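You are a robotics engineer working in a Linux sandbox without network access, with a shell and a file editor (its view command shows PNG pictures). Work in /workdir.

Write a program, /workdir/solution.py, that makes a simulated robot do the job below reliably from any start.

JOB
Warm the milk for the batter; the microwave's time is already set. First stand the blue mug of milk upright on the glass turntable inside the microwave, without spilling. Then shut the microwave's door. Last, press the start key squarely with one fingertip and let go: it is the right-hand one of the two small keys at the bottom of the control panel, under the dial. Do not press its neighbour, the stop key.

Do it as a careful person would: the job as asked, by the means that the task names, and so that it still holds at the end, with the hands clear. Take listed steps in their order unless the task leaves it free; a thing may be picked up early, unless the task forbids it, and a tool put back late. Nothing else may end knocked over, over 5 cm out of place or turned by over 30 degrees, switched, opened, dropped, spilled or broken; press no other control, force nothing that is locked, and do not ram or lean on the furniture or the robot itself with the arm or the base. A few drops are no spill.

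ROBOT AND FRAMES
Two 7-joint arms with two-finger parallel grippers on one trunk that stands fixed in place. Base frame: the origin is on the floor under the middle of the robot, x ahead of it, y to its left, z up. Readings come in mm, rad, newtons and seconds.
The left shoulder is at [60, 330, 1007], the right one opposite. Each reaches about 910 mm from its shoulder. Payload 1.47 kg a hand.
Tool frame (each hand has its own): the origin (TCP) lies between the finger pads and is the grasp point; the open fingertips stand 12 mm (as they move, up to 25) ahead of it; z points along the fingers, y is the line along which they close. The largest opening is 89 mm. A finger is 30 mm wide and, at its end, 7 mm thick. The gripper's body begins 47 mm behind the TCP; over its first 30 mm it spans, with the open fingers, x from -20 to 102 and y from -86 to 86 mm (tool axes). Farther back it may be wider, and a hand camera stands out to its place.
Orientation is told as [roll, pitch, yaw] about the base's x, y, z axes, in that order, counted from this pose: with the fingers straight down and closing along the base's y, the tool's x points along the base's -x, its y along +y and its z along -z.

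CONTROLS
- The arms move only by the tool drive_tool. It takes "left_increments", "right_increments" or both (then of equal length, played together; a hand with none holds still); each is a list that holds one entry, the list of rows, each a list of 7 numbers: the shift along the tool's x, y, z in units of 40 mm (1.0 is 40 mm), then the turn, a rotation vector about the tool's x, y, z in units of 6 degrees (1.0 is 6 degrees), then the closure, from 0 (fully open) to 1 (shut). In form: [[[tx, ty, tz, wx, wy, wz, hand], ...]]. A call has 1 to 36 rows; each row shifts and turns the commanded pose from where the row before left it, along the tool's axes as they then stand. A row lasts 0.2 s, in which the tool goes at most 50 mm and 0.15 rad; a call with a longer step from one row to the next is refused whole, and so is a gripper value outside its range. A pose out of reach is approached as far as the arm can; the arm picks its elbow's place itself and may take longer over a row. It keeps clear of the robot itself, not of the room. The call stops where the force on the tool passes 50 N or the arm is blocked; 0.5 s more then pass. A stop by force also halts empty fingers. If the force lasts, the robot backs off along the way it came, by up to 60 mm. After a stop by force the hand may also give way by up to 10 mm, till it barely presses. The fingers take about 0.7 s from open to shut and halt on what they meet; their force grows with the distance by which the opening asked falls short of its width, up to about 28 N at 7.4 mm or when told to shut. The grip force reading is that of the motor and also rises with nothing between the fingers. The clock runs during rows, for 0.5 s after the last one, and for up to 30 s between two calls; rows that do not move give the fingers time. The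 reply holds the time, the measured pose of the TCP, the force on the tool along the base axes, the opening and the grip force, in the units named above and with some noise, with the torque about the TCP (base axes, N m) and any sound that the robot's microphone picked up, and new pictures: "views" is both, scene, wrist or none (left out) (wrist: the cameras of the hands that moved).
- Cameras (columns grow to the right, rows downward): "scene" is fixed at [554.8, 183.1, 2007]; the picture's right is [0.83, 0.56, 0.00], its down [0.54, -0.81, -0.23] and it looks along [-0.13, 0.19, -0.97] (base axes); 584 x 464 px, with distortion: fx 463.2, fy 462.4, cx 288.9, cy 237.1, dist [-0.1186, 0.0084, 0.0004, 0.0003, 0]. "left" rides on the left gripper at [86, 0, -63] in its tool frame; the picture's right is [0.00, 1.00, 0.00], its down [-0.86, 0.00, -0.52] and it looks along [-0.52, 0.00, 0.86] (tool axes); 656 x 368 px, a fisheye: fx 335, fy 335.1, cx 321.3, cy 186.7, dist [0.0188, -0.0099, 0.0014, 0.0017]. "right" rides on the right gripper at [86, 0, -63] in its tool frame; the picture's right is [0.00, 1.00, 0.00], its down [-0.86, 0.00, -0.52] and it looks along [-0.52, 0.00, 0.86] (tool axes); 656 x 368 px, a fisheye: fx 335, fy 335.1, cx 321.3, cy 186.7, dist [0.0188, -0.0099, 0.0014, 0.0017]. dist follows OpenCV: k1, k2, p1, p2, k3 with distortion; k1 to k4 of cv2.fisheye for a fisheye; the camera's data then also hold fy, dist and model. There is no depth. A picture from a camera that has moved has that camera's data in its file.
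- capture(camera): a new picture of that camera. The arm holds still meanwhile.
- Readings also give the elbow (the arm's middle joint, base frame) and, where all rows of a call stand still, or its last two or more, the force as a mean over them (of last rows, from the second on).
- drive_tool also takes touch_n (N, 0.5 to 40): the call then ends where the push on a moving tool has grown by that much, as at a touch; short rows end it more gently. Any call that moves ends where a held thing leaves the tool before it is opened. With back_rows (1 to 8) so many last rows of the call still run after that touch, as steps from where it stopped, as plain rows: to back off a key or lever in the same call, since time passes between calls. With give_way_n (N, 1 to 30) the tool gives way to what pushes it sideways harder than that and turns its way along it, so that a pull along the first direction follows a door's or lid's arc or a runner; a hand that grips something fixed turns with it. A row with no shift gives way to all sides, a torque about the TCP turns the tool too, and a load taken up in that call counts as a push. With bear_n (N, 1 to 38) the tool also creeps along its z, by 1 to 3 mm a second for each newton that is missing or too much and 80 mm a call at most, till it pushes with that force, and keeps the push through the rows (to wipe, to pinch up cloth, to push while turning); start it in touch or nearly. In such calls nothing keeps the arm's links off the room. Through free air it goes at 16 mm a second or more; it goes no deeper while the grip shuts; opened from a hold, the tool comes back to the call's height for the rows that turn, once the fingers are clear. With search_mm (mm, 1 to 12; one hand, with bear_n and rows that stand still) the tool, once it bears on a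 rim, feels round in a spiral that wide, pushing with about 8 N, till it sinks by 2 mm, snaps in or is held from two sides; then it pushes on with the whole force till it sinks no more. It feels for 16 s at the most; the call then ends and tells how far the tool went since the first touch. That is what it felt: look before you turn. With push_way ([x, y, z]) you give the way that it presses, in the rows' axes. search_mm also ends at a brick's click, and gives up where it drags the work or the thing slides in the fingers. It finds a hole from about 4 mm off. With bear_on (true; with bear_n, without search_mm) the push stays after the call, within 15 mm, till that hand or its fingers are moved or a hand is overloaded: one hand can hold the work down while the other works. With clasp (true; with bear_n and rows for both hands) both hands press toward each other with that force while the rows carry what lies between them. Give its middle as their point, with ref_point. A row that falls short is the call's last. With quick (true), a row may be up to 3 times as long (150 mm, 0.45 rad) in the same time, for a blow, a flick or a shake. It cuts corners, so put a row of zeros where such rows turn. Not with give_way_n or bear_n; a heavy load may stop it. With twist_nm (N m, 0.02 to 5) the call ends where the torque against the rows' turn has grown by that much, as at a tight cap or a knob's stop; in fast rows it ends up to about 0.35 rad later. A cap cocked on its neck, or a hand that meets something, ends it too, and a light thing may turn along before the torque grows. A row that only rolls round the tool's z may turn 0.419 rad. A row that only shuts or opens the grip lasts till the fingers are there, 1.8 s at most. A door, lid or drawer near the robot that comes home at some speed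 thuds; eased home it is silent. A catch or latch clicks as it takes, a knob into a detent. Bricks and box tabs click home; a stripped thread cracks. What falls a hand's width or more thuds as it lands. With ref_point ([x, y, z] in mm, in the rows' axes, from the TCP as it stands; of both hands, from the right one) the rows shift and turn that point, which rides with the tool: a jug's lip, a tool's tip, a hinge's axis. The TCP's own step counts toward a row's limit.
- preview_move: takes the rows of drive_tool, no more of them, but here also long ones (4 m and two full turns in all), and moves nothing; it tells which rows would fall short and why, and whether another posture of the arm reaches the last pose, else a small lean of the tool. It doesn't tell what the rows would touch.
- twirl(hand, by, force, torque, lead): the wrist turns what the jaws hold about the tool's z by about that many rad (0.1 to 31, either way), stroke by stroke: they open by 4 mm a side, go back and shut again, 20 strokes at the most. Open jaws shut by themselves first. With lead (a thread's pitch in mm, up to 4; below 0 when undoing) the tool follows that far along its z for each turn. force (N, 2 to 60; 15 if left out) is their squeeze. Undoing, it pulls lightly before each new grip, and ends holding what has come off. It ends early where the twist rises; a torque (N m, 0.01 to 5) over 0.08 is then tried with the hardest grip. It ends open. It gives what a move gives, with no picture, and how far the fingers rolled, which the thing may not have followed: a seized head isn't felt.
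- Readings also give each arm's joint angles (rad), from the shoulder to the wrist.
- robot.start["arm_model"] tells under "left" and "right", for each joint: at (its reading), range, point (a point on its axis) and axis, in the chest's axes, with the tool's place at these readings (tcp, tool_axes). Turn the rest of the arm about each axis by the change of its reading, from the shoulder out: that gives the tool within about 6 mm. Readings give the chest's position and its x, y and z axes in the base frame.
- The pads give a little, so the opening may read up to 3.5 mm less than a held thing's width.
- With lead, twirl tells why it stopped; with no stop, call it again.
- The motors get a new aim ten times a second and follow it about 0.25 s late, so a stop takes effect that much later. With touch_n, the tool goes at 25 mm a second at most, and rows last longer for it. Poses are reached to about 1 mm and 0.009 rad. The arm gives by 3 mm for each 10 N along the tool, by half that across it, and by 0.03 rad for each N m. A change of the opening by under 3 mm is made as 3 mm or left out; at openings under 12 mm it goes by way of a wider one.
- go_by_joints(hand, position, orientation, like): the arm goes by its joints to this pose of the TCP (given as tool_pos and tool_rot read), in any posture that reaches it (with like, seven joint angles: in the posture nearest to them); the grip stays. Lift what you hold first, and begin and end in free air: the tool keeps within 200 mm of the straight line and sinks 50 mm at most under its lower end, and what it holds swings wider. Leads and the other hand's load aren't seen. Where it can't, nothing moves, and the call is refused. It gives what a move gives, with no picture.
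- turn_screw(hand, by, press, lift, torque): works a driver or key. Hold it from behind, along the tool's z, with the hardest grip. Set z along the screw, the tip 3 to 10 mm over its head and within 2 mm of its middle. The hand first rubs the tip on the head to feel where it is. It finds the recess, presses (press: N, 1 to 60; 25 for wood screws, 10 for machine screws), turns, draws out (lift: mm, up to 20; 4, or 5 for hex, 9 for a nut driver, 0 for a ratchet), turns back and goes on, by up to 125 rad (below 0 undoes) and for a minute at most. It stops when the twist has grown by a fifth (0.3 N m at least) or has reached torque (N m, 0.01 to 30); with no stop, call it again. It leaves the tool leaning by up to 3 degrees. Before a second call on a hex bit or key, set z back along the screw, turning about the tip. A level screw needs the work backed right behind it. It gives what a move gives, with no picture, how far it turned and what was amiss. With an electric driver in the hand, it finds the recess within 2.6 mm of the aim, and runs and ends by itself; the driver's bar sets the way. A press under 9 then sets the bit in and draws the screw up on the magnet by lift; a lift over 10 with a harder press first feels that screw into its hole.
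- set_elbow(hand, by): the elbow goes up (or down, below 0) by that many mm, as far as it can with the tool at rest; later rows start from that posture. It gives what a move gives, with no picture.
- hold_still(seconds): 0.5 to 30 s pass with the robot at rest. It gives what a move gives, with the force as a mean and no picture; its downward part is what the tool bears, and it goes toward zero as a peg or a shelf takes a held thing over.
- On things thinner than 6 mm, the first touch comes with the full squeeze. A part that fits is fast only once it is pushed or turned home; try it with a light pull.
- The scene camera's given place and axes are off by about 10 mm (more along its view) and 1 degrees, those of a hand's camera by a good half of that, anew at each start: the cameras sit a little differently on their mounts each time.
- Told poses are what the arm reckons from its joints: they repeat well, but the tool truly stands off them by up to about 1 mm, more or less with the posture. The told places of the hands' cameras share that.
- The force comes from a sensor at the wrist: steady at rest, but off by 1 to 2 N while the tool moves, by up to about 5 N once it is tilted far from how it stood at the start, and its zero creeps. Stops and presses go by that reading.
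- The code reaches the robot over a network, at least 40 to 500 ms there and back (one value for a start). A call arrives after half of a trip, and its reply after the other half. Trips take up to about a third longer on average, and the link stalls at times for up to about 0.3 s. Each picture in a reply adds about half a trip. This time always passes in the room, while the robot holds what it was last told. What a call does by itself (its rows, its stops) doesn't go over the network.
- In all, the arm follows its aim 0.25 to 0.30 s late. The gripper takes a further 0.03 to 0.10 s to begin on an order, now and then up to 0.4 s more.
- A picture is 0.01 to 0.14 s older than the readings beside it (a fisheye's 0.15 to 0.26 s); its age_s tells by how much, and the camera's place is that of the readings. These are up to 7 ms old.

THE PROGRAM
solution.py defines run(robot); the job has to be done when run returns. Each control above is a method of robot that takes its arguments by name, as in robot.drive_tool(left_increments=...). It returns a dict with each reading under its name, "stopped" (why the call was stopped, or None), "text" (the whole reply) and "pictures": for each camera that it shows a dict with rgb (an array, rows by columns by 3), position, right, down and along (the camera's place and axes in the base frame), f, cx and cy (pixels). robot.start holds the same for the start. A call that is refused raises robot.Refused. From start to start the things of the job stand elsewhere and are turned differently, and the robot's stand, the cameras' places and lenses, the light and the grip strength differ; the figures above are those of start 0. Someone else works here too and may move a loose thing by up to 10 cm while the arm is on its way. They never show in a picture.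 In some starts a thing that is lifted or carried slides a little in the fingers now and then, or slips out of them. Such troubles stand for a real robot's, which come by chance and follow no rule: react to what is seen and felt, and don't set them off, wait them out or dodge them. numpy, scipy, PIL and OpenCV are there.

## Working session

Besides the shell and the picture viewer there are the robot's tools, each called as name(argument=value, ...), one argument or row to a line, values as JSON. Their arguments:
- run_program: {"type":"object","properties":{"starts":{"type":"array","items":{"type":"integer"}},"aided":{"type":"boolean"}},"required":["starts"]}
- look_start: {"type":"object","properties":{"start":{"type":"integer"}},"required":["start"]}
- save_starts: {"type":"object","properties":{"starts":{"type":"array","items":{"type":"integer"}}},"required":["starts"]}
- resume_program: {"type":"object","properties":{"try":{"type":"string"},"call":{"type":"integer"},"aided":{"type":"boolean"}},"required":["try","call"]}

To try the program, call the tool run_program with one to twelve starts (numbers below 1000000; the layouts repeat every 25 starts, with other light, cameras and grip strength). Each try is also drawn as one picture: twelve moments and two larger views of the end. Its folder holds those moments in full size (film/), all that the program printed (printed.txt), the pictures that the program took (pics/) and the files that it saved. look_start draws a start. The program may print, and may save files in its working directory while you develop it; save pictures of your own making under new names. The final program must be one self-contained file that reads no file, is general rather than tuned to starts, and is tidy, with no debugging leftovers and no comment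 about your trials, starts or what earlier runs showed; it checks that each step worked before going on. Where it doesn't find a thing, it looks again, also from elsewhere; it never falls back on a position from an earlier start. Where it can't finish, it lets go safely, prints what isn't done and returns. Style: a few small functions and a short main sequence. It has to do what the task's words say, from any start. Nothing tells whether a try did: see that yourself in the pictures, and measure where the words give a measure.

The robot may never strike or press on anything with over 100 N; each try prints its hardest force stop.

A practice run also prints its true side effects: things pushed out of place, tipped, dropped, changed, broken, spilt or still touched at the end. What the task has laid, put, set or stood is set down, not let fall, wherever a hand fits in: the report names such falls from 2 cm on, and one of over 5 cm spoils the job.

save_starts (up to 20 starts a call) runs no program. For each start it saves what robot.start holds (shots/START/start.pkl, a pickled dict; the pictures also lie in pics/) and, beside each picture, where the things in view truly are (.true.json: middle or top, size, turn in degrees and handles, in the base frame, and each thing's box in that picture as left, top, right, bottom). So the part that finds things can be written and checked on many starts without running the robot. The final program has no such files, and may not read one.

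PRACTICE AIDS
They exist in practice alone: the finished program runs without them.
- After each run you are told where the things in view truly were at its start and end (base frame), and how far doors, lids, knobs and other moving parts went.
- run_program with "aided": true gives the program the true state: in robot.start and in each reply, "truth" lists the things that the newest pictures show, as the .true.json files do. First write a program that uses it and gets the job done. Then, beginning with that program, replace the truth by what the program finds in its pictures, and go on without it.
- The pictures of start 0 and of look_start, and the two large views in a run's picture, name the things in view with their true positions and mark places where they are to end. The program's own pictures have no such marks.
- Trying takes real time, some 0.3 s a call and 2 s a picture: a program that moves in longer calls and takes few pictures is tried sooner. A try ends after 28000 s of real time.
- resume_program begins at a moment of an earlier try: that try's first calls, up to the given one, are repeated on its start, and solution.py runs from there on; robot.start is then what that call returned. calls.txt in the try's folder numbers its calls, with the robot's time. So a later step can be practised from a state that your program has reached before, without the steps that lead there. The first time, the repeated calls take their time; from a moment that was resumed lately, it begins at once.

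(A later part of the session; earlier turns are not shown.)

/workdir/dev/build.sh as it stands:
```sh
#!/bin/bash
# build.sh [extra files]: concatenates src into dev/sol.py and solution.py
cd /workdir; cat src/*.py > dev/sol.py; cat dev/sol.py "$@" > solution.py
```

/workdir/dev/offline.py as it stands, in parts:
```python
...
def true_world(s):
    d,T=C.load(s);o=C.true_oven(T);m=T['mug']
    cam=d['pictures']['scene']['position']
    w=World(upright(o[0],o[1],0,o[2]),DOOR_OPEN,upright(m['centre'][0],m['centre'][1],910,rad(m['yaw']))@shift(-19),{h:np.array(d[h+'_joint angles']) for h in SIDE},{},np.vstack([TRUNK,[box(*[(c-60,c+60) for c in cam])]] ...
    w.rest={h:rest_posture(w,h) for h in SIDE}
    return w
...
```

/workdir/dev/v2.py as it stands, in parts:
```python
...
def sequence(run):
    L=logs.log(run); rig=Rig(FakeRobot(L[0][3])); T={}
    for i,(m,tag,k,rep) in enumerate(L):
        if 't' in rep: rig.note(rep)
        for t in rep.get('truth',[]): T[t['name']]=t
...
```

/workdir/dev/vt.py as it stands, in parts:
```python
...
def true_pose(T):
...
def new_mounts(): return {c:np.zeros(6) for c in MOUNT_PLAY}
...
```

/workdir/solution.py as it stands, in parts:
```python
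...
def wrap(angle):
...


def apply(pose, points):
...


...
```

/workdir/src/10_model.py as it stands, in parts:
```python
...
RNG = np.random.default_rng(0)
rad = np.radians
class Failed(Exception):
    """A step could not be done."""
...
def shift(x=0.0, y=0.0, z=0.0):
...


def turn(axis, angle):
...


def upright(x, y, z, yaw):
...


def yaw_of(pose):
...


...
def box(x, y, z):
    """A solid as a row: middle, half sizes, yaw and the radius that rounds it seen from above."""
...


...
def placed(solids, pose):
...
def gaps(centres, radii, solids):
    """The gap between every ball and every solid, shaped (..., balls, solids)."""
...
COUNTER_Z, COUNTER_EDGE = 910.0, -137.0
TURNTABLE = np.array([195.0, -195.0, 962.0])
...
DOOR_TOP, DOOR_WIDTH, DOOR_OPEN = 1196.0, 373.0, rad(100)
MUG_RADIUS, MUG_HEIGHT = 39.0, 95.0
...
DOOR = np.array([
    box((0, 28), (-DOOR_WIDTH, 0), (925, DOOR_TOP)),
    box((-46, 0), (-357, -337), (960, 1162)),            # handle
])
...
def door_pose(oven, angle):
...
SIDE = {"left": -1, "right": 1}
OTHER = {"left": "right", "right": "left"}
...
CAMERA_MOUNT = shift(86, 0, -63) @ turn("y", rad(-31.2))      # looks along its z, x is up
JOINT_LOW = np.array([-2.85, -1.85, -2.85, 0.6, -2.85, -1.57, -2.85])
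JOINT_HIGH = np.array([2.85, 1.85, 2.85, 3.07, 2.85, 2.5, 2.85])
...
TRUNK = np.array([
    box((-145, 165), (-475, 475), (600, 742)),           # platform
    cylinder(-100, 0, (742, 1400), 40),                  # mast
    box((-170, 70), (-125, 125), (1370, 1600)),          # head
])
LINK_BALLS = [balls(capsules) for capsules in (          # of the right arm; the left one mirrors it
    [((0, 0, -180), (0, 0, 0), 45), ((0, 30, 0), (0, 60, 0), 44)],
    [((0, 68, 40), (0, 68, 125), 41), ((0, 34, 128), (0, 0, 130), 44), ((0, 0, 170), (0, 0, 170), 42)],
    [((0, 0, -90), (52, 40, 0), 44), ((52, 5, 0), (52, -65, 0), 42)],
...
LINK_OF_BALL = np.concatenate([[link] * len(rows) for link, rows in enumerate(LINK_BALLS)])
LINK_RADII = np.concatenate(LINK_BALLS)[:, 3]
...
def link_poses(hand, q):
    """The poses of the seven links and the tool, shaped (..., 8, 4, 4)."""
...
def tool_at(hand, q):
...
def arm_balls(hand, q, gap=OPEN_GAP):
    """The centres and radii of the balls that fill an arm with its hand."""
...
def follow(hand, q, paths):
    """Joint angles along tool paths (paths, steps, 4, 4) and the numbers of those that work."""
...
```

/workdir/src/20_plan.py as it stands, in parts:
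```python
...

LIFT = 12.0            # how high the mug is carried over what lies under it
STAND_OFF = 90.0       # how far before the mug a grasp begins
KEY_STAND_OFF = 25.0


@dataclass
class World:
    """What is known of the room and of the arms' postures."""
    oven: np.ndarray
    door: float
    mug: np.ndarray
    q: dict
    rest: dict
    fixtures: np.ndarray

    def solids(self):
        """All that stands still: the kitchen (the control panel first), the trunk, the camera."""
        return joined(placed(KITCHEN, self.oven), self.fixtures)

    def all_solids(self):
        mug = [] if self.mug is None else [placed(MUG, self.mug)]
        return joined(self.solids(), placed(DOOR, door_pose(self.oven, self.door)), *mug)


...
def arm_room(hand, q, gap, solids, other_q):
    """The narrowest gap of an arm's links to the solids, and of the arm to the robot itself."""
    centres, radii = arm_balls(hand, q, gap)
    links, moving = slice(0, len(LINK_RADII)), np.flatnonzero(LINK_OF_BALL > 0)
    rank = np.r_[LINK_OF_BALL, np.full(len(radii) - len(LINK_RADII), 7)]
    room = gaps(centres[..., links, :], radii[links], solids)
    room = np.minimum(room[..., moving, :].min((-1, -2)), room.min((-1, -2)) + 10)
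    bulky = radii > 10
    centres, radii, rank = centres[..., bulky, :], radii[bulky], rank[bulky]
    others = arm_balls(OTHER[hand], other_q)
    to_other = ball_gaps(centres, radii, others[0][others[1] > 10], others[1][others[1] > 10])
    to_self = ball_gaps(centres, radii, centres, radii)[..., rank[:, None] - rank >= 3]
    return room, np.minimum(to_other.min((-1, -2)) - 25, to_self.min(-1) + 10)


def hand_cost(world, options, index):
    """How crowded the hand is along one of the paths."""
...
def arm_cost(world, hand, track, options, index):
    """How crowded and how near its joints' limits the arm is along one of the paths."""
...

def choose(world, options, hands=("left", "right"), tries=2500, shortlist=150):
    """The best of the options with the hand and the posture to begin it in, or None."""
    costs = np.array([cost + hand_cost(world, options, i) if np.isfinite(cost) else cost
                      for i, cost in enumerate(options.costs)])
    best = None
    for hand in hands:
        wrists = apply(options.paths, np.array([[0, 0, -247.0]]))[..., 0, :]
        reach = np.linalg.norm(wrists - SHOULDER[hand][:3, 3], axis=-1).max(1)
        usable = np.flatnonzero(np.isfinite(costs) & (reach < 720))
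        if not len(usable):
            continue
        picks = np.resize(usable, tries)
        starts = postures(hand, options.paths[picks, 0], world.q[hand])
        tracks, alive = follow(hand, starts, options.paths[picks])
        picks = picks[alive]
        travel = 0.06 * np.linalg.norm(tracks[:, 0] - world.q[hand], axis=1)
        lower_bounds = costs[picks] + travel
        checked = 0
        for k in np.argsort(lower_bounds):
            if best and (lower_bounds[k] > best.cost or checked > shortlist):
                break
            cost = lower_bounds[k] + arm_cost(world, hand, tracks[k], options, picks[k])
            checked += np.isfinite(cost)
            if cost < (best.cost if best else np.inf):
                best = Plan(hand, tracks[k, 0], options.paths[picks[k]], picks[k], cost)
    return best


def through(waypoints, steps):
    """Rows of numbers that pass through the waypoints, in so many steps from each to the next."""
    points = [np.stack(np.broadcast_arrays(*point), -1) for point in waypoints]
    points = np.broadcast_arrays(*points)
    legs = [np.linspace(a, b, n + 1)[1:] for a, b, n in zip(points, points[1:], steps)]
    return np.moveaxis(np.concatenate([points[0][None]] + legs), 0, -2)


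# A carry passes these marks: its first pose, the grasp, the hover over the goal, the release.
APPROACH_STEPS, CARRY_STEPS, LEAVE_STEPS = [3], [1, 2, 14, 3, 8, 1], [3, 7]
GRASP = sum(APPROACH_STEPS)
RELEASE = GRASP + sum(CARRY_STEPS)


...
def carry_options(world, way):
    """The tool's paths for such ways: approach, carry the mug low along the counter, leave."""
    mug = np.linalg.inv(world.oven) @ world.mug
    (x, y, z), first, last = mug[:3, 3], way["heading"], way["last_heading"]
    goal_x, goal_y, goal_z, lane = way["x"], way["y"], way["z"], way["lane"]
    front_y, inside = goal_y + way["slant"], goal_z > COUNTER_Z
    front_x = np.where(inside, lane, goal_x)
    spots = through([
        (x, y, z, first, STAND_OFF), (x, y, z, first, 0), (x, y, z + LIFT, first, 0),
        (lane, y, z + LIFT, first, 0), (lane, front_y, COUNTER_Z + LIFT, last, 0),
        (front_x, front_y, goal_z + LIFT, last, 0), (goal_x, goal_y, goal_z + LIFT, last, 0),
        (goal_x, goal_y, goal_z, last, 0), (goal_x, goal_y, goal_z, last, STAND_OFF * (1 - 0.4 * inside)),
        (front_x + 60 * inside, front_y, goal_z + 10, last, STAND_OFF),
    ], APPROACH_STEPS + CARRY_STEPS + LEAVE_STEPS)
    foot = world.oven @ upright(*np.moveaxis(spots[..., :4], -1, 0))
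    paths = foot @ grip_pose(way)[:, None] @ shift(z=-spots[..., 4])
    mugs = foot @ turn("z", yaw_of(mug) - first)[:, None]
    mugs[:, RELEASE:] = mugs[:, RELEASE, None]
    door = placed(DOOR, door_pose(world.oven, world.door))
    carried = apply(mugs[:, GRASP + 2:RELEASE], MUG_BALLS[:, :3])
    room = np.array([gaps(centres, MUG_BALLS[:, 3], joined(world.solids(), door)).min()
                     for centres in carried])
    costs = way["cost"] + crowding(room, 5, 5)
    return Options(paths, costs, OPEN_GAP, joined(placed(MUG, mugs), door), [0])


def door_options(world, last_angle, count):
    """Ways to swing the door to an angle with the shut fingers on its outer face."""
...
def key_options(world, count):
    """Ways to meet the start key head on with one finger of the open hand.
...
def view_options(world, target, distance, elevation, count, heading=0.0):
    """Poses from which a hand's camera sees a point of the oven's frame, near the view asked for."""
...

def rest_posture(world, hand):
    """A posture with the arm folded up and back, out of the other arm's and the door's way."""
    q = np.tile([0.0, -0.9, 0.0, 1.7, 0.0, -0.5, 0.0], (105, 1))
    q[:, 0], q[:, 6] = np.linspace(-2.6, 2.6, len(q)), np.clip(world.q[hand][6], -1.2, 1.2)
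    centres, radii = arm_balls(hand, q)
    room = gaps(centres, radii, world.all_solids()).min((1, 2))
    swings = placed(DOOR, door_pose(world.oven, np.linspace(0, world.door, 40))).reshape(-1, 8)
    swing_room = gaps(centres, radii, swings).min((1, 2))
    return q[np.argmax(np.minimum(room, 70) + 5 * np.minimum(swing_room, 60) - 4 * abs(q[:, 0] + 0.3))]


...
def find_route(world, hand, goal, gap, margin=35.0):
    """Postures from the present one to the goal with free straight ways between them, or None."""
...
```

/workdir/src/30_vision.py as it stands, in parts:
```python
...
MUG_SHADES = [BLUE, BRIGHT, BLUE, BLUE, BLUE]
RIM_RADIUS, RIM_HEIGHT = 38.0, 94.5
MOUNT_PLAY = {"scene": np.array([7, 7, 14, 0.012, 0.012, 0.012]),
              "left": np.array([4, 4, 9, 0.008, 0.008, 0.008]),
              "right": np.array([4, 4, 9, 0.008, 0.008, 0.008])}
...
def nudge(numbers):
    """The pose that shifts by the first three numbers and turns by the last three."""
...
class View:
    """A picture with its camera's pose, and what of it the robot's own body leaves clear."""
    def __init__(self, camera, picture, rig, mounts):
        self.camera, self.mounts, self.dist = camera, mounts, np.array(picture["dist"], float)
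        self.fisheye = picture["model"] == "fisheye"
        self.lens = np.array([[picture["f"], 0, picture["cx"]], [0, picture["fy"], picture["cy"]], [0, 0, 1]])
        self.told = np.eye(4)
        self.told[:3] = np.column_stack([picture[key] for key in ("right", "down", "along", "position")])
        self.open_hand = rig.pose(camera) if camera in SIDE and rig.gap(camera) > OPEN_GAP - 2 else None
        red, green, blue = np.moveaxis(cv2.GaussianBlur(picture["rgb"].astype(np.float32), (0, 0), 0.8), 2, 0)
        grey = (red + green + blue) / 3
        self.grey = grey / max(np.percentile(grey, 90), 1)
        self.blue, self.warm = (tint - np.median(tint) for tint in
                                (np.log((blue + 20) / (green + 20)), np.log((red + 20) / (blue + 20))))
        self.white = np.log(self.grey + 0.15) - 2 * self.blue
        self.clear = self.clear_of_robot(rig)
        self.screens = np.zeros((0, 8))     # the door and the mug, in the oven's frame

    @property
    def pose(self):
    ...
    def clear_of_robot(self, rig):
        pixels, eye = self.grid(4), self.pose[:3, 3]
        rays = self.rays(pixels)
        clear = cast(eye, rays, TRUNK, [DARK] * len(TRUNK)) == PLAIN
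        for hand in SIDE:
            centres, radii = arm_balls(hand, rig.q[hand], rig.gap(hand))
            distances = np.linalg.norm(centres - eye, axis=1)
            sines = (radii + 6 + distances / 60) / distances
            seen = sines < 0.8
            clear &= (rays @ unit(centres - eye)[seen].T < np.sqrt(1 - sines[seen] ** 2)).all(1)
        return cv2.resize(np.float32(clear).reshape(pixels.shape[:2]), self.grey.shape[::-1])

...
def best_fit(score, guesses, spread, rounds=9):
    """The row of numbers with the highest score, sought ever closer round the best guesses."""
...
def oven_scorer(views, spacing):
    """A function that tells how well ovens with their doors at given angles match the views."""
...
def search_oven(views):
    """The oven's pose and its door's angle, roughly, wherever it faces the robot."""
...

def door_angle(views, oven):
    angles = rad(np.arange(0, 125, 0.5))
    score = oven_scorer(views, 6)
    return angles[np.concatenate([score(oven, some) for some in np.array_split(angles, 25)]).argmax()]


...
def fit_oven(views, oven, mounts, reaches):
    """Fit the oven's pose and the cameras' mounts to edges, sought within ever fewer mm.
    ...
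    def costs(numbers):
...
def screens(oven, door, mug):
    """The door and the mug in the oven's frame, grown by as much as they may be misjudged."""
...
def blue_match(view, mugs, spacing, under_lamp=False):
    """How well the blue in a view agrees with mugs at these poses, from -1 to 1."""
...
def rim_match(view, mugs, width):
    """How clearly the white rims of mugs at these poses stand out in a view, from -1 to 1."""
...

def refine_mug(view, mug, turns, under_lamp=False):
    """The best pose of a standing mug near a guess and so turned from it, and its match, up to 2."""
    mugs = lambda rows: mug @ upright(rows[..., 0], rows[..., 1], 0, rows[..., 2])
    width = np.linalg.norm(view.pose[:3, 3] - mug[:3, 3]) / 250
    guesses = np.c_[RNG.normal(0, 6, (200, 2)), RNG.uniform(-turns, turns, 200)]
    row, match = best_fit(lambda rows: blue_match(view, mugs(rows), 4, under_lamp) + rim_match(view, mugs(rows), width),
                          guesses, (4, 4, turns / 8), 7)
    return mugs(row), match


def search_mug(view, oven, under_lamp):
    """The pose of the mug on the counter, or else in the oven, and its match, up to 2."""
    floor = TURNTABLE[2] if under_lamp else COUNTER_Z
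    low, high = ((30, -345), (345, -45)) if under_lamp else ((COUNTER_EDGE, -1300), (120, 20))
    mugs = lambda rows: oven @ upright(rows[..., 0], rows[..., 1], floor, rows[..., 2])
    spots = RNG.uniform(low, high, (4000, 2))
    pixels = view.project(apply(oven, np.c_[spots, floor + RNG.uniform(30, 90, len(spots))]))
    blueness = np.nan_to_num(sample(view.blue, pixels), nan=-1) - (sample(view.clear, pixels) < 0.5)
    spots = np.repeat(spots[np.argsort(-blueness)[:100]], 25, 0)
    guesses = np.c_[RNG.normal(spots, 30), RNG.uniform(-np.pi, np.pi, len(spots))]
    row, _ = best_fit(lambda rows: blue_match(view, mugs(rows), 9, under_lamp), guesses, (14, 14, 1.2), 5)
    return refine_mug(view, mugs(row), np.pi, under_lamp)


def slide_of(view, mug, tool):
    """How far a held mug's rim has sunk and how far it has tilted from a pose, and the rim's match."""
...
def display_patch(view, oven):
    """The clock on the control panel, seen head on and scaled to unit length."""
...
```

```bash
cd /workdir; python3 - <<'EOF'
import re
def sub(path,a,b,n=1):
    s=open(path).read(); assert s.count(a)>=1,(path,a); open(path,'w').write(s.replace(a,b) if n==0 else s.replace(a,b,n))
V='src/30_vision.py'
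s=open(V).read()
i=s.index('def refine_mug'); j=s.index('def search_mug')
s=s[:i]+'''def refine_mug(view, mug, under_lamp=False):
    """The best place of a standing mug near a guess, and its match, up to 2."""
    mugs = lambda rows: mug @ shift(*rows.T)
    width = np.linalg.norm(view.pose[:3, 3] - mug[:3, 3]) / 250
    score = lambda rows: blue_match(view, mugs(rows), 4, under_lamp) + rim_match(view, mugs(rows), width)
    row, match = best_fit(score, RNG.normal(0, 7, (200, 2)), 3, 5)
    return mugs(row), match


'''+s[j:]
s=s.replace('''    return refine_mug(view, mugs(row), np.pi, under_lamp)
''','''    turned = refine_mug(view, mugs(row), under_lamp)[0] @ turn("z", rad(np.arange(0, 360, 2)))
    return refine_mug(view, turned[blue_match(view, turned, 3, under_lamp).argmax()], under_lamp)
''').replace('38.0, 94.5','38.0, 96.0')
open(V,'w').write(s)
M='src/10_model.py'
sub(M,'''    [((0, 0, -180), (0, 0, 0), 45), ((0, 30, 0), (0, 60, 0), 44)],
''','''    [((0, 0, -180), (0, 0, 0), 45), ((15, 15, 0), (15, -15, 0), 54), ((-15, 15, 0), (-15, -15, 0), 54),
     ((0, 60, 0), (0, 60, 0), 52)],
''')
sub(M,'[-2.85, -1.85, -2.85, 0.6','[-2.85, -1.3, -2.85, 0.6')
P='src/20_plan.py'
sub(P,'''LIFT = 12.0            # how high the mug is carried over what lies under it
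''','''LIFT = 12.0            # how high the mug is carried over what lies under it
RISE = 22.0            # how high it passes over the turntable's edge
''')
sub(P,'''    fixtures: np.ndarray
''','''    fixtures: np.ndarray
    views: list
    mounts: dict
''')
sub(P,'''    links, moving = slice(0, len(LINK_RADII)), np.flatnonzero(LINK_OF_BALL > 0)
    rank = np.r_[LINK_OF_BALL, np.full(len(radii) - len(LINK_RADII), 7)]
    room = gaps(centres[..., links, :], radii[links], solids)
    room = np.minimum(room[..., moving, :].min((-1, -2)), room.min((-1, -2)) + 10)
''','''    rank = np.r_[LINK_OF_BALL, np.full(len(radii) - len(LINK_RADII), 7)]
    room = gaps(centres[..., rank < 7, :], LINK_RADII, solids).min(-1)
    room = np.where(room.min(-1) > -SHOULDER_DOUBT, room[..., LINK_OF_BALL > 0].min(-1), 0)
''')
sub(P,'''KEY_STAND_OFF = 25.0
''','''KEY_STAND_OFF = 25.0
SHOULDER_DOUBT = 2.0   # a shoulder cannot make way: whatever may just clear it is given a try
''')
sub(P,'''def through(waypoints''','''def still_fits(world, hand, options, index):
    """Whether one of the paths can be followed from the posture that the arm is really in."""
    tracks, alive = follow(hand, world.q[hand][None], options.paths[[index]])
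    return len(alive) > 0 and np.isfinite(options.costs[index] + hand_cost(world, options, index)
                                          + arm_cost(world, hand, tracks[0], options, index))


def through(waypoints''')
sub(P,'''# A carry passes these marks: its first pose, the grasp, the hover over the goal, the release.
APPROACH_STEPS, CARRY_STEPS, LEAVE_STEPS = [3], [1, 2, 14, 3, 8, 1], [3, 7]
GRASP = sum(APPROACH_STEPS)
RELEASE = GRASP + sum(CARRY_STEPS)
''','''CARRY_STEPS = [3, 1, 2, 14, 3, 8, 1, 3, 7]
GRASP, LIFTED, IN_LANE, IN_FRONT, RISEN, HOVER, RELEASE = np.cumsum(CARRY_STEPS)[:7]
''')
sub(P,'(front_x, front_y, goal_z + LIFT, last, 0), (goal_x','(front_x, front_y, goal_z + np.where(inside, RISE, LIFT), last, 0),\n        (goal_x')
sub(P,'APPROACH_STEPS + CARRY_STEPS + LEAVE_STEPS','CARRY_STEPS')
sub(P,'mugs[:, GRASP + 2:RELEASE]','mugs[:, LIFTED + 1:RELEASE]')
sub(P,'''    swings = placed(DOOR, door_pose(world.oven, np.linspace(0, world.door, 40))).reshape(-1, 8)
    swing_room = gaps(centres, radii, swings).min((1, 2))
    return q[np.argmax(np.minimum(room, 70) + 5 * np.minimum(swing_room, 60) - 4 * abs(q[:, 0] + 0.3))]
''','''    swing_room = np.array([room_for_door(world, hand, posture) for posture in q])
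    return q[np.argmax(np.minimum(room, 70) + 10 * np.clip(swing_room, -10, 40) - 4 * abs(q[:, 0] + 0.3))]
''')
sub(P,'''def rest_posture''','''def room_for_door(world, hand, q):
    """The narrowest gap between an arm in this posture and the door on its way shut."""
    swing = placed(DOOR, door_pose(world.oven, np.linspace(0, world.door, 80))).reshape(-1, 8)
    return gaps(*arm_balls(hand, q), swing).min()


def rest_posture''')
EOF
cat > src/40_rig.py <<'EOF'


# ---------------------------------------------------------------- moving

FINGERS_DOWN = np.diag([-1.0, 1.0, -1.0])


def rows_along(poses, step, closure):
    """Lists of drive_tool rows through the poses; each list starts and ends gently."""
    moves = np.linalg.inv(poses[:-1]) @ poses[1:]
    twists = Rotation.from_matrix(moves[:, :3, :3]).as_rotvec()
    lengths = np.maximum(np.linalg.norm(moves[:, :3, 3], axis=1), 320 * np.linalg.norm(twists, axis=1))
    marks = np.r_[0, np.cumsum(lengths + 1e-6)]
    calls = int(np.ceil(marks[-1] / step / 32))
    count = int(np.ceil(marks[-1] / step / calls)) + 4
    speeds = np.minimum(np.minimum(np.arange(count), np.arange(count)[::-1]) + 1, 3)
    shares = np.r_[0, np.cumsum(speeds)] / speeds.sum()
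    for call in range(calls):
        at = np.interp((call + shares) / calls * marks[-1], marks, np.arange(len(marks)))
        leg = np.minimum(at.astype(int), len(moves) - 1)
        stops = poses[leg] @ nudge(np.c_[moves[leg, :3, 3], twists[leg]] * (at - leg)[:, None])
        hops = np.linalg.inv(stops[:-1]) @ stops[1:]
        turns = Rotation.from_matrix(hops[:, :3, :3]).as_rotvec(degrees=True)
        yield np.c_[hops[:, :3, 3] / 40, turns / 6, np.full(count, closure)].tolist()


def distance(pose, other):
    return np.linalg.norm(pose[..., :3, 3] - other[..., :3, 3], axis=-1)


class Rig:
    """The robot with its latest readings."""

    def __init__(self, robot):
        self.robot, self.reading, self.clicks = robot, robot.start, 0
        self.closure = {hand: 0.0 for hand in SIDE}
        self.q = {hand: np.array(robot.start[f"{hand}_joint angles"]) for hand in SIDE}

    def note(self, reply):
        self.reading = reply
        self.q.update({hand: np.array(reply[f"{hand}_joint angles"]) for hand in SIDE})
        self.clicks += any(line.startswith("heard") and "click" in line for line in reply["text"].splitlines())
        return reply

    def pose(self, hand):
        pose = shift(*self.reading[f"{hand}_tool_pos"])
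        pose[:3, :3] = Rotation.from_euler("xyz", self.reading[f"{hand}_tool_rot"]).as_matrix() @ FINGERS_DOWN
        return pose

    def gap(self, hand):
        return self.reading[f"{hand}_finger_gap"]

    def settle(self):
        self.note(self.robot.hold_still(seconds=0.5))

    def load(self, hand):
        """The downward force on a tool at rest."""
        self.settle()
        return -self.reading[f"{hand}_contact_force"][2]

    def picture(self, camera):
        self.settle()
        return self.robot.capture(camera=camera)["pictures"][camera]

    def drive(self, hand, poses, step=14.0, **options):
        """Move the tool through the poses at so many mm a row; tell why it stopped early, or None."""
        poses = np.concatenate([self.pose(hand)[None], np.reshape(poses, (-1, 4, 4))])
        for rows in rows_along(poses, step, self.closure[hand]):
            reply = self.note(self.robot.drive_tool(**{f"{hand}_increments": [rows]}, **options))
            if reply["stopped"]:
                return reply["stopped"]
        return None

    def retrace(self, hand, poses, **options):
        """Go back to the first of the poses from wherever along them the tool stands."""
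        return self.drive(hand, poses[distance(poses, self.pose(hand)).argmin()::-1][-len(poses):], **options)

    def grip(self, hand, closure):
        if closure != self.closure[hand]:
            self.closure[hand] = closure
            self.note(self.robot.drive_tool(**{f"{hand}_increments": [[[0.0] * 6 + [closure]] * 4]}))

    def hop(self, hand, q, slack):
        """Go to a posture nearby: drive the tool there, then swing the elbow into its place."""
        poses = tool_at(hand, np.linspace(self.q[hand], q, 8))
        stopped = self.drive(hand, poses[1:], 40)
        if not stopped and abs(q - self.q[hand]).max() > slack:
            angles = Rotation.from_matrix(poses[-1, :3, :3] @ FINGERS_DOWN).as_euler("xyz")
            with suppress(self.robot.Refused):
                stopped = self.note(self.robot.go_by_joints(
                    hand=hand, position=poses[-1, :3, 3].tolist(), orientation=angles.tolist(),
                    like=q.tolist()))["stopped"]
        if stopped:
            raise Failed(f"the {hand} arm met something ({stopped})")
        links = link_poses(hand, np.array([q, self.q[hand]]))
        return distance(*links).max() < 45 and abs(q - self.q[hand]).max() < 1

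    def travel(self, world, hand, goal):
        """Take an empty hand through free air to a posture; tell whether the tool got there."""
        for _ in range(3):
            route = find_route(world, hand, goal, self.gap(hand))
            if route is None:
                break
            hops = [q for a, b in zip(route, route[1:])
                    for q in np.linspace(a, b, int(abs(b - a).max() / 0.6) + 2)[1:]]
            if all(self.hop(hand, q, 0.15) for q in hops[:-1]) and self.hop(hand, goal, 0.05):
                break
        return distance(self.pose(hand), tool_at(hand, goal)) < 15

    def rest(self, world, hand):
        there = distance(self.pose(hand), tool_at(hand, world.rest[hand])) < 15
        if not there and not self.travel(world, hand, world.rest[hand]):
            raise Failed(f"the {hand} arm found no way to its rest")

    def begin(self, world, plan, closure=0.0):
        """Rest the other arm and bring the plan's hand to its first pose; tell whether that worked."""
        if plan is None:
            return False
        self.rest(world, OTHER[plan.hand])
        self.grip(plan.hand, closure)
        return self.travel(world, plan.hand, plan.start)
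EOF
cat > src/50_main.py <<'EOF'


# ---------------------------------------------------------------- looking

def see(rig, world, camera):
    """A new view, with which the oven's pose and the cameras' mounts are refined."""
    view = View(camera, rig.picture(camera), rig, world.mounts)
    view.screens = screens(world.oven, world.door, world.mug)
    world.views.append(view)
    world.oven, shares = fit_oven(world.views, world.oven, world.mounts, (14, 8, 5, 3))
    view.agreement = shares[-1]
    return view


def look_at(rig, world, target, distance, elevation, heading=0.0):
    """Take a hand's camera to where it sees a point of the oven's frame; the view, or None."""
    for _ in range(2):
        plan = choose(world, view_options(world, target, distance, elevation, 300, heading), 900, 30)
        if rig.begin(world, plan):
            return see(rig, world, plan.hand)
    return None


def find_oven(rig):
    """Find the oven and its door in the first pictures, or else from higher up."""
    pictures = rig.reading["pictures"]
    fixtures = np.vstack([TRUNK, box(*[(c - 60, c + 60) for c in pictures["scene"]["position"]])])
    views, mounts = [], {}
    for _ in range(3):
        mounts.update({camera: np.zeros(6) for camera in MOUNT_PLAY})
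        views += [View(camera, pictures[camera], rig, mounts) for camera in MOUNT_PLAY]
        oven, door = search_oven(views)
        for view in views:
            view.screens = screens(oven, door, None)
        oven, shares = fit_oven(views, oven, mounts, (25, 14, 8, 5, 3))
        if sorted(shares)[-2] > 0.6:
            return World(oven, door_angle(views, oven, door), None, rig.q, {}, fixtures, views, mounts)
        for hand in SIDE:
            rig.drive(hand, shift(z=90) @ rig.pose(hand) @ turn("y", rad(25)), touch_n=6)
        pictures = {camera: rig.picture(camera) for camera in MOUNT_PLAY}
    raise Failed("the microwave was not found")


def survey(rig, world):
    """Rest the arms, then measure the oven from the front and note where the mug seems to be."""
    world.rest = {hand: rest_posture(world, hand) for hand in SIDE}
    for hand in SIDE:
        rig.rest(world, hand)
    views = [see(rig, world, "scene")]
    for heading, elevation in ((0, 30), (20, 45), (-15, 45)):
        view = look_at(rig, world, (15, -260, 1040), 430, rad(elevation), rad(heading))
        views += [view] if view else []
        if view and view.agreement > 0.7:
            break
    world.door = door_angle(world.views, world.oven, world.door)
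    world.rest = {hand: rest_posture(world, hand) for hand in SIDE}
    guess_mug(world, views)


def in_oven(world):
    return world.mug is not None and world.mug[2, 3] > COUNTER_Z + 25


def guess_mug(world, views):
    """Take the mug to be where these views show it best, if they show it at all."""
    sightings = [search_mug(view, world.oven, lamp) for view in views if view for lamp in {False, in_oven(world)}]
    mug, match = max(sightings, key=lambda sighting: sighting[1], default=(None, 0))
    if match > 0.3:
        world.mug = mug
    return match > 0.3


def inspect_mug(rig, world):
    """Measure the mug from close by, where it is thought to be; tell whether it stands there."""
    inside = in_oven(world)
    spot = (np.linalg.inv(world.oven) @ world.mug)[:3, 3] + [0, 0, 55]
    view = look_at(rig, world, spot, *((380, rad(20)) if inside else (260, rad(58))))
    mug, match = search_mug(view, world.oven, inside) if view else (None, 0)
    seen = match > (0.8 if inside else 1.1)
    if seen:
        world.mug = upright(*mug[:3, 3], yaw_of(world.mug)) if inside else mug
    return seen


def find_mug(rig, world):
    """Find the mug standing: where it is expected, else from above, else along the counter."""
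    if world.mug is not None and inspect_mug(rig, world):
        return
    for y in (None, -250, -650, -450, -900):
        view = see(rig, world, "scene") if y is None else look_at(rig, world, (-20, y, 980), 420, rad(40))
        if guess_mug(world, [view]) and inspect_mug(rig, world):
            return
    raise Failed("the mug was not seen standing")


# ---------------------------------------------------------------- the mug

def plan_carry(world):
    """A plan that takes the mug onto the turntable, or else nearer to it, and the way it goes."""
    fallback = None
    for draw, count, good_enough in ((draw_insertions, 500, 3.5), (draw_insertions, 1000, 4.5),
                                     (draw_regrasps, 1000, np.inf), (draw_regrasps, 2500, np.inf)):
        ways = draw(world, count)
        plan = choose(world, carry_options(world, ways), 5 * count) if len(ways["x"]) else None
        if plan is not None:
            found = plan, {name: values[[plan.index]] for name, values in ways.items()}
            if plan.cost < good_enough:
                return found
            fallback = fallback or found
    if fallback is None:
        raise Failed("no way was found to take the mug")
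    return fallback


def aim_at_mug(rig, world, hand, way):
    """Look once more from just before the mug; the options with the way set right, or None."""
    view = see(rig, world, hand)
    mug, match = refine_mug(view, world.mug, in_oven(world))
    if match < 0.8 or distance(mug, world.mug) > 8:
        guess_mug(world, [view, see(rig, world, "scene")])
        return None
    world.mug = mug
    options = carry_options(world, way)
    return options if still_fits(world, hand, options, 0) else None


def sits_well(rig, world, hand, mug_in_hand):
    """Whether the hand's camera shows the mug's rim where it was taken."""
    view = View(hand, rig.picture(hand), rig, world.mounts)
    sunk, tilt, match = slide_of(view, rig.pose(hand) @ mug_in_hand, rig.pose(hand))
    return match > 0.35 and sunk < 7 and tilt < rad(8)


def carry(rig, world, hand, path, mug_in_hand, empty_load):
    """Carry the mug leg by leg; tell whether it got over its goal. Else it is left over a flat place."""
    entering = (path[HOVER] @ mug_in_hand)[2, 3] > TURNTABLE[2]
    marks = [GRASP, LIFTED, (IN_LANE + IN_FRONT) // 2, IN_FRONT, RISEN, HOVER]
    for start, end in zip(marks, marks[1:]):
        leg = path[start:end + 1]
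        careful = dict(touch_n=8) if entering and end == HOVER else {}
        if rig.drive(hand, leg[1:], 4 if end == LIFTED else 14, **careful):
            if abs(rig.gap(hand) - 2 * MUG_RADIUS) < 4:
                rig.retrace(hand, leg, touch_n=8)
            return False
        if end != HOVER and rig.load(hand) - empty_load < 2:
            return False
        if entering and end in (IN_FRONT, RISEN) and not sits_well(rig, world, hand, mug_in_hand):
            return False
    return True


def set_down(rig, world, hand, mug_in_hand):
    """Lower the mug till it stands, and let go."""
    mug = rig.pose(hand) @ mug_in_hand
    over_turntable = distance(mug, world.oven @ shift(*TURNTABLE)) < 150
    floor = TURNTABLE[2] if over_turntable else COUNTER_Z
    fall = mug[2, 3] - floor
    if abs(rig.gap(hand) - 2 * MUG_RADIUS) < 4:
        bottom = shift(z=-fall - 8) @ rig.pose(hand)
        if fall < 25 or not rig.drive(hand, shift(z=24) @ bottom, 3, touch_n=5):
            rig.drive(hand, bottom, 1.2, touch_n=5)
    rig.grip(hand, 0.0)
    world.mug = upright(*mug[:2, 3], floor, yaw_of(mug))


def move_mug(rig, world, hand, path):
    """Take the mug along a path. If it sits badly in the fingers, it is set down on the way."""
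    arrived = False
    if not rig.drive(hand, path[:GRASP + 1], touch_n=6):
        empty_load = rig.load(hand)
        mug_in_hand = np.linalg.inv(path[GRASP]) @ world.mug
        rig.grip(hand, 1.0)
        try:
            if abs(rig.gap(hand) - 2 * MUG_RADIUS) < 4:
                arrived = carry(rig, world, hand, path, mug_in_hand, empty_load)
        finally:
            set_down(rig, world, hand, mug_in_hand)
    way_out = path[RELEASE + 1:] if arrived else rig.pose(hand) @ shift(z=-65)
    rig.drive(hand, way_out, touch_n=10)


def place_mug(rig, world):
    for _ in range(12):
        find_mug(rig, world)
        if distance(world.mug, world.oven @ shift(*TURNTABLE)) < 90:
            return
        plan, way = plan_carry(world)
        options = aim_at_mug(rig, world, plan.hand, way) if rig.begin(world, plan) else None
        if options is not None:
            move_mug(rig, world, plan.hand, options.paths[0])
    raise Failed("the mug could not be carried into the microwave")


# ---------------------------------------------------------------- the door and the key

def deeper(world, pose, by):
    """A pose shifted toward the back of the oven."""
    return shift(*(by * world.oven[:3, 0])) @ pose


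def push_home(rig, world, hand, shut):
    """Press the door into its latch; tell whether a light touch then finds it flush."""
    for force in (22, 38):
        rig.drive(hand, deeper(world, shut, 18), 1.2, touch_n=force)
        rig.drive(hand, deeper(world, shut, -18), 5)
        rig.drive(hand, deeper(world, shut, -4), 1.5, touch_n=3)
        if distance(rig.pose(hand), shut) < 6.5:
            return True
    return False


def push_door(rig, world, angle):
    """Swing the door to an angle with the shut fingers; tell whether it is shut."""
    options = door_options(world, angle, 600)
    plan = choose(world, options)
    if not rig.begin(world, plan, 1.0) or not still_fits(world, plan.hand, options, plan.index):
        return False
    hand, swing, first_angle = plan.hand, plan.path[:-2], world.door
    tight = room_for_door(world, "left", world.rest["left"]) < 10
    rig.drive(hand, swing, touch_n=5 if tight and angle > 0 else 12)
    short = distance(rig.pose(hand), swing[-1])
    shut = angle == 0 and short < 25 and push_home(rig, world, hand, swing[-1])
    if short < 25:
        rig.drive(hand, plan.path[-1])
    else:
        rig.retrace(hand, swing)
    views = [View(camera, rig.picture(camera), rig, world.mounts) for camera in ("scene", hand)]
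    world.door = 0.0 if shut else door_angle(views, world.oven, angle if short < 25 else first_angle)
    if short >= 25 and tight:
        raise Failed("the door meets the robot's shoulder")
    return shut


def shut_door(rig, world):
    if min(room_for_door(world, hand, world.rest[hand]) for hand in SIDE) < -SHOULDER_DOUBT:
        raise Failed("the robot's shoulder stands in the door's swing")
    for halfway in (45, 45, 60, 35, 50, 70, 30, 45):
        if push_door(rig, world, rad(halfway) if world.door > rad(halfway + 12) else 0):
            return
    raise Failed("the door did not latch")


def look_at_clock(rig, world):
    """Stand back and tell whether the oven's clock is running."""
    view = look_at(rig, world, (0, -400, 1100), 330, rad(18))
    if view is None:
        return False
    rig.settle()
    rig.settle()
    later = View(view.camera, rig.picture(view.camera), rig, world.mounts)
    return display_patch(view, world.oven) @ display_patch(later, world.oven) < 0.97


def press_start(rig, world):
    for force in (8, 12, 20, 30, 35):
        options, planned_for = key_options(world, 300), world.oven
        plan = choose(world, options)
        if not rig.begin(world, plan) or not still_fits(world, plan.hand, options, plan.index):
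            continue
        hand = plan.hand
        if see(rig, world, hand).agreement < 0.6:
            look_at(rig, world, (0, -330, 1060), 380, rad(25))
            continue
        path, clicks = world.oven @ np.linalg.inv(planned_for) @ plan.path, rig.clicks
        if not rig.drive(hand, [path[0], deeper(world, path[-1], -4)], 4, touch_n=4):
            rig.drive(hand, deeper(world, path[-1], 8 + 0.3 * force), 0.6, touch_n=force)
        rig.drive(hand, path[0], 6)
        clicked = rig.clicks > clicks
        if look_at_clock(rig, world) or clicked:
            return
    raise Failed("the microwave did not start")


def run(robot):
    rig = Rig(robot)
    steps = {"standing the mug on the turntable": place_mug, "shutting the door": shut_door,
             "pressing the start key": press_start}
    try:
        world = find_oven(rig)
        survey(rig, world)
        for name, step in list(steps.items()):
            step(rig, world)
            del steps[name]
    except (Failed, robot.Refused) as trouble:
        print(f"Not done: {', '.join(steps)}; {trouble}.")
EOF
python3 - <<'EOF'
def sub(path,a,b,n=1):
    s=open(path).read(); assert s.count(a)>=1,(path,a); open(path,'w').write(s.replace(a,b) if n==0 else s.replace(a,b,n))
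sub('/workdir/src/20_plan.py','def choose(world, options, hands=("left", "right"), tries=2500, shortlist=150):','def choose(world, options, tries=2500, shortlist=150):')
sub('/workdir/src/20_plan.py','    for hand in hands:\n','    for hand in SIDE:\n')
sub('/workdir/src/30_vision.py','''def door_angle(views, oven):
    angles = rad(np.arange(0, 125, 0.5))
    score = oven_scorer(views, 6)
    return angles[np.concatenate([score(oven, some) for some in np.array_split(angles, 25)]).argmax()]
''','''def door_angle(views, oven, expected):
    """How far the door stands open; where the views leave a doubt, the expected angle decides."""
    angles = rad(np.arange(0, 125, 0.5))
    score = oven_scorer(views, 6)
    scores = np.concatenate([score(oven, some) for some in np.array_split(angles, 25)])
    return angles[(scores - 0.02 * abs(angles - expected)).argmax()]
''')
sub('/workdir/src/30_vision.py','''        self.screens = np.zeros((0, 8))     # the door and the mug, in the oven's frame
''','''        self.screens = np.zeros((0, 8))     # the door and the mug, in the oven's frame
        self.agreement = 0.0                # the share of the oven's edges that lie where they should
''')
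sub('/workdir/dev/offline.py',"for c in cam])]]))","for c in cam])]]),[],{})")
EOF
cat > dev/v7.py <<'EOF'
from v2 import *
for run in logs.RUNS:
    M=new_mounts(); V=[]; D=[]; P=[]; out=[]
    for i,tag,c,p,rig,T in sequence(run):
        if i==0: tr=true_pose(T)
        if tag in('survey','inside','shut','mugtop','rest') or i==0:
            v=View(c,p,rig,M); V.append(v); v.screens=screens(tr,rad(T['microwave door']['now']) if 'microwave door' in T else DOOR_OPEN,None)
            if tag=='inside': o,sh=fit_oven(V,tr,M,(25,14,8,5,3))
        if tag=='door':
            D.append(View(c,p,rig,M))
            if len(D)==2:
                a=T['microwave door']['now']; out.append('%.0f: %.1f %.1f %.1f'%(a,np.degrees(door_angle(D,o,rad(a+20))),np.degrees(door_angle(D[:1],o,rad(a+20))),np.degrees(door_angle(D[1:],o,rad(a+20))))); D=[]
        if tag in('shut','running') and c!='scene': P.append(display_patch(View(c,p,rig,M),o))
    print(run,out,'%.2f'%(P[0]@P[1]) if len(P)==2 else '')
    if len(P)==2: cv2.imwrite('z%s.png'%run[-2:],cv2.resize(np.hstack([(255*(x-x.min())/np.ptp(x)).reshape(78,35).T[::-1,::-1] for x in P]).astype(np.uint8),None,fx=4,fy=4))
EOF
dev/build.sh; cd dev; export OMP_NUM_THREADS=1; python3 v7.py > o3.txt 2>&1 & (cd /workdir/dev; python3 offline.py 0 3 5 10 13 19 24 22 > o2.txt 2>&1); wait; cat o3.txt o2.txt
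```

```text
006_start0 ['45: 44.5 45.0 44.5', '-0: 0.0 0.0 0.0'] 0.59
007_start1 ['44: 44.5 45.5 44.5', '-0: 0.5 0.0 0.5'] 0.86
007_start2 ['45: 45.0 45.0 45.0', '-0: 0.0 0.0 0.0'] 0.70
007_start4 ['95: 94.5 94.5 95.5'] 
007_start7 ['45: 45.0 45.0 45.0', '-0: 0.5 0.0 0.5'] 0.77
007_start11 ['45: 45.0 49.0 44.5', '-0: 0.0 0.0 0.0'] 0.74
007_start12 [] 
007_start14 [] 
007_start15 ['45: 45.5 45.5 45.0', '-0: 0.0 0.0 0.0'] 0.56
007_start17 ['90: 93.0 93.5 93.0'] 
007_start21 ['45: 44.5 45.5 44.5', '-0: 0.0 0.0 0.5'] 0.92
007_start22 ['94: 95.5 95.5 96.5'] 
007_start24 ['88: 90.0 87.5 91.5'] 
0 8s rest l q1=-0.3 n=2 | rest r q1=-0.3 n=2 | IN left c=1.70 pitch=13 roll=0 headin=-17 last_h=11 x=194 y=-196 | door45 left c=0.54 | door0 left c=0.49 | key left c=0.46
3 15s rest l q1=-0.3 n=2 | rest r q1=-0.3 n=2 | IN NONE | TURN right c=1.03 pitch=14 roll=0 headin=-74 last_h=-17 x=-83 y=-217 | h=-18 | IN left c=1.62 pitch=16 roll=0 headin=-14 last_h=3 x=169 y=-201 | door45 left c=0.60 | door0 left c=0.34 | key right c=0.44
5 8s rest l q1=-0.3 n=2 | rest r q1=-0.3 n=2 | IN right c=3.90 pitch=21 roll=0 headin=49 last_h=17 x=160 y=-193 | door45 left c=1.23 | door0 right c=0.40 | key right c=0.89
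10 13s rest l q1=-0.3 n=2 | rest r q1=-0.3 n=2 | IN NONE | TURN left c=1.23 pitch=90 roll=0 headin=-135 last_h=25 x=-87 y=-236 | h=-20 | IN left c=1.86 pitch=11 roll=0 headin=24 last_h=6 x=195 y=-198 | door45 left c=0.57 | door0 left c=0.46 | key right c=0.46
13 8s rest l q1=-0.3 n=2 | rest r q1=-0.3 n=2 | IN left c=2.27 pitch=13 roll=0 headin=-46 last_h=-5 x=160 y=-208 | door45 left c=0.48 | door0 left c=0.33 | key right c=0.43
19 14s rest l q1=-0.3 n=2 | rest r q1=-0.3 n=2 | IN NONE | TURN left c=1.37 pitch=90 roll=180 headin=-73 last_h=-243 x=-80 y=-234 | h=-18 | IN right c=1.63 pitch=7 roll=0 headin=12 last_h=8 x=168 y=-195 | door45 left c=0.51 | door0 left c=0.47 | key right c=0.51
24 10s rest l q1=-0.1 n=2 | rest r q1=-0.3 n=2 | IN left c=2.62 pitch=12 roll=0 headin=-54 last_h=16 x=181 y=-185 | door45 left c=0.70 | door0 left c=0.56 | key left c=0.54
22 13s rest l q1=-0.3 n=2 | rest r q1=-0.3 n=2 | IN left c=2.62 pitch=12 roll=0 headin=-12 last_h=17 x=194 y=-209 | door45 NONE | door0 left c=0.69 | key right c=0.59
```

```bash
cd /workdir; cat > dev/trace.py <<'EOF'


import pickle, time, traceback
np.set_printoptions(precision=1,suppress=True,linewidth=170)
LOG=[]; OUT=[]; TRUTH={}; NOW=[0]
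def say(*a): OUT.append('%d %.0fs '%(len(LOG)-1,NOW[0])+' '.join(str(x) for x in a))
class Spy:
    def __init__(s,r): s.r=r; s.start=r.start; s.Refused=r.Refused; s.take(r.start); LOG.append(('start','',{},r.start))
    def take(s,rep):
        for t in rep.get('truth',[]): TRUTH[t['name']]=t
        NOW[0]=rep.get('t',NOW[0])
    def __getattr__(s,n):
        def f(**k):
            try: rep=getattr(s.r,n)(**k)
            except s.Refused as e: say('REFUSED',n,str(e)[:150]); raise
            s.take(rep); LOG.append((n,'',k,rep))
            if 't' in rep and n!='capture':
                extra=[l[:90] for l in rep['text'].split('\n') if not l.startswith(('left_','right_','chest','t:','right joints allow','left joints allow','stops so far','hardest press')) and 'as much as was asked' not in l]
                if extra: say(n[:5],extra)
            return rep
        return f
def oven_err(w):
    if 'microwave start button' not in TRUTH or 'microwave door' not in TRUTH: return ''
    p=np.array(TRUTH['microwave door']['pivot'][:2]); d=np.array(TRUTH['microwave start button']['centre'][:2])-p
    d=np.linalg.inv(upright(*p,0,np.arctan2(d[1],d[0])-np.arctan2(-453.4,-1.2)))@w.oven
    return np.r_[(apply(d,np.array([[0,-240,0.]]))[0]-[0,-240,0])[:2],np.degrees(yaw_of(d))]
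def mug_err(w):
    if 'mug' not in TRUTH or w.mug is None: return None if w.mug is None else (np.linalg.inv(w.oven)@w.mug)[:3,3]
    m=TRUTH['mug']; t=upright(m['centre'][0],m['centre'][1],m['foot_top_z'][0],rad(m['yaw']))@shift(-19)
    return np.r_[(w.mug-t)[:3,3],np.degrees(wrap(yaw_of(w.mug)-yaw_of(t)))]
def traced(name,tell):
    f=globals()[name]
    def g(*a,**k):
        r=f(*a,**k); t=tell(r,*a)
        if t is not None: say(name,*t)
        return r
    globals()[name]=g
traced('find_oven',lambda w,rig:(oven_err(w),'door %.1f'%np.degrees(w.door)))
traced('see',lambda v,rig,w,c:(c,'%.2f'%v.agreement,oven_err(w)))
traced('search_mug',lambda r,*a:('%.2f'%r[1],))
traced('guess_mug',lambda r,w,v:(r,mug_err(w)))
traced('inspect_mug',lambda r,rig,w:(r,mug_err(w)))
traced('choose',lambda p,*a:('None',) if p is None else None)
traced('still_fits',lambda r,*a:None if r else ('NO',))
traced('plan_carry',lambda r,w:(r[0].hand,'%.2f'%r[0].cost,{k:round(float(v[0]),2) for k,v in r[1].items() if k in('pitch','roll','heading','last_heading','x','y','depth')}))
traced('aim_at_mug',lambda r,rig,w,*a:(r is not None,mug_err(w)))
traced('slide_of',lambda r,*a:('%.1f %.1f %.2f'%(r[0],np.degrees(r[1]),r[2]),))
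traced('carry',lambda r,rig,w,h,p,m,e:(r,'gap',rig.gap(h),'load %.1f'%(-rig.reading[h+'_contact_force'][2]-e)))
traced('set_down',lambda r,rig,w,h,m:('z %.1f'%((rig.pose(h)@m)[2,3]),))
traced('push_home',lambda r,rig,w,h,s:(r,'%.1f'%distance(rig.pose(h),s)))
traced('push_door',lambda r,rig,w,a:(r,'%.0f -> %.1f'%(np.degrees(a),np.degrees(w.door))))
PATCH=[]
traced('display_patch',lambda r,*a:(PATCH.append(r),('%.3f'%(PATCH[-1]@PATCH[-2]),) if len(PATCH)%2==0 else None)[1])
traced('look_at_clock',lambda r,*a:(r,))
_travel=Rig.travel
def travel(s,w,h,goal):
    n=len(LOG); r=_travel(s,w,h,goal); d=abs(s.q[h]-goal).max()
    if not r or d>.3 or len(LOG)-n>20: say('travel',h,r,'dq %.2f'%d,'calls',len(LOG)-n)
    return r
Rig.travel=travel
_run=run
def run(robot):
    t=time.process_time()
    try: _run(Spy(robot))
    except Exception: traceback.print_exc(); say('CRASH',traceback.format_exc()[-600:]); print(OUT[-1])
    finally:
        say('end cpu %.0f'%(time.process_time()-t))
        pickle.dump(LOG,open('log.pkl','wb')); open('trace.txt','w').write('\n'.join(OUT)+'\n')
EOF
dev/build.sh dev/trace.py; python3 -c "import ast;ast.parse(open('solution.py').read())"
```

```text
(no output)
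```

run_program(
  starts=[0,10],
  aided=true,
)

```text
start 0: the program ran to its end; ended at 419 s after 155 calls; force stops 0; side effects: none; picture: runs/013_start0/film.png
truly, at the start (base frame, mm): mug middle [802.0, 262.0, 957.0], turned -21.0 degrees; microwave plate top [609.0, 787.0, 962.0], turned -43.0 degrees; microwave door middle [194.0, 652.0, 1061.0], turned to 100.0 degrees (shut 0.0, open 100.0); microwave start button middle [665.0, 467.0, 959.0], slid to -0.0 (shut 0.0, open 2.0); microwave stop button middle [633.0, 497.0, 959.0], slid to -0.0 (shut 0.0, open 2.0); microwave time dial middle [643.0, 475.0, 1067.0], turned to 30.0 degrees (shut 0.0, open 330.0)
truly, at the end (base frame, mm): mug middle [607.0, 782.0, 1009.0], turned -56.0 degrees; microwave plate top [609.0, 787.0, 962.0], turned -132.0 degrees; microwave door middle [481.0, 660.0, 1061.0], turned to -0.0 degrees (shut 0.0, open 100.0); microwave start button middle [665.0, 467.0, 959.0], slid to -0.0 (shut 0.0, open 2.0); microwave stop button middle [633.0, 497.0, 959.0], slid to -0.0 (shut 0.0, open 2.0); microwave time dial middle [643.0, 475.0, 1067.0], turned to 30.0 degrees (shut 0.0, open 330.0)
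truly, parts that move: microwave door turns from 0 (shut) to 100 (open) degrees: 100 at the start, -0 to 100 on the way, -0 at the end; microwave start button slides from 0 (shut) to 2 (open) mm: -0 at the start, -0 to 1.9 on the way, -0 at the end; microwave stop button slides from 0 (shut) to 2 (open) mm: -0 at the start, -0 to -0 on the way, -0 at the end; microwave time dial turns from 0 (shut) to 330 (open) degrees: 30 at the start, 30 to 30 on the way, 30 at the end; stand mixer beater turns from 0 (shut) to 180 (open) degrees: -0 at the start, -0 to -0 on the way, -0 at the end; stand mixer head turns from 0 (shut) to 50 (open) degrees: -0 at the start, -0 to -0 on the way, -0 at the end; top kitchen unit drawer slides from 0 (shut) to 475 (open) mm: 0 at the start, 0 to 0 on the way, 0 at the end; second kitchen unit drawer slides from 0 (shut) to 475 (open) mm: 0 at the start, 0 to 0 on the way, 0 at the end

start 10: the program ran to its end; ended at 644 s after 254 calls; force stops 0; side effects: none; picture: runs/013_start10/film.png
truly, at the start (base frame, mm): mug middle [488.0, 177.0, 957.0], turned -173.0 degrees; microwave plate top [749.0, 305.0, 962.0], turned -84.0 degrees; microwave door middle [349.0, 480.0, 1061.0], turned to 100.0 degrees (shut 0.0, open 100.0); microwave start button middle [579.0, 28.0, 959.0], slid to -0.0 (shut 0.0, open 2.0); microwave stop button middle [575.0, 72.0, 959.0], slid to -0.0 (shut 0.0, open 2.0); microwave time dial middle [568.0, 49.0, 1067.0], turned to 30.0 degrees (shut 0.0, open 330.0); stand mixer beater middle [724.0, -228.0, 1036.0], turned to -0.0 degrees (shut 0.0, open 180.0); mixer bowl middle [726.0, -246.0, 1026.0], turned -84.0 degrees
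truly, at the end (base frame, mm): mug middle [751.0, 298.0, 1009.0], turned -89.0 degrees; microwave door middle [569.0, 295.0, 1061.0], turned to -0.0 degrees (shut 0.0, open 100.0); microwave start button middle [579.0, 28.0, 959.0], slid to -0.0 (shut 0.0, open 2.0); microwave stop button middle [575.0, 72.0, 959.0], slid to -0.0 (shut 0.0, open 2.0); microwave time dial middle [568.0, 49.0, 1067.0], turned to 30.0 degrees (shut 0.0, open 330.0)
truly, parts that move: microwave door turns from 0 (shut) to 100 (open) degrees: 100 at the start, -0 to 100 on the way, -0 at the end; microwave start button slides from 0 (shut) to 2 (open) mm: -0 at the start, -0 to 1.5 on the way, -0 at the end; microwave stop button slides from 0 (shut) to 2 (open) mm: -0 at the start, -0 to -0 on the way, -0 at the end; microwave time dial turns from 0 (shut) to 330 (open) degrees: 30 at the start, 30 to 30 on the way, 30 at the end; stand mixer beater turns from 0 (shut) to 180 (open) degrees: -0 at the start, -0 to -0 on the way, -0 at the end; stand mixer head turns from 0 (shut) to 50 (open) degrees: -0 at the start, -0 to -0 on the way, -0 at the end; microwave turntable turns from 0 (shut) to 90 (open) degrees: 0 at the start, 0 to 990.7 on the way, 990.7 at the end; top kitchen unit drawer slides from 0 (shut) to 475 (open) mm: 0 at the start, 0 to 0 on the way, 0 at the end
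```

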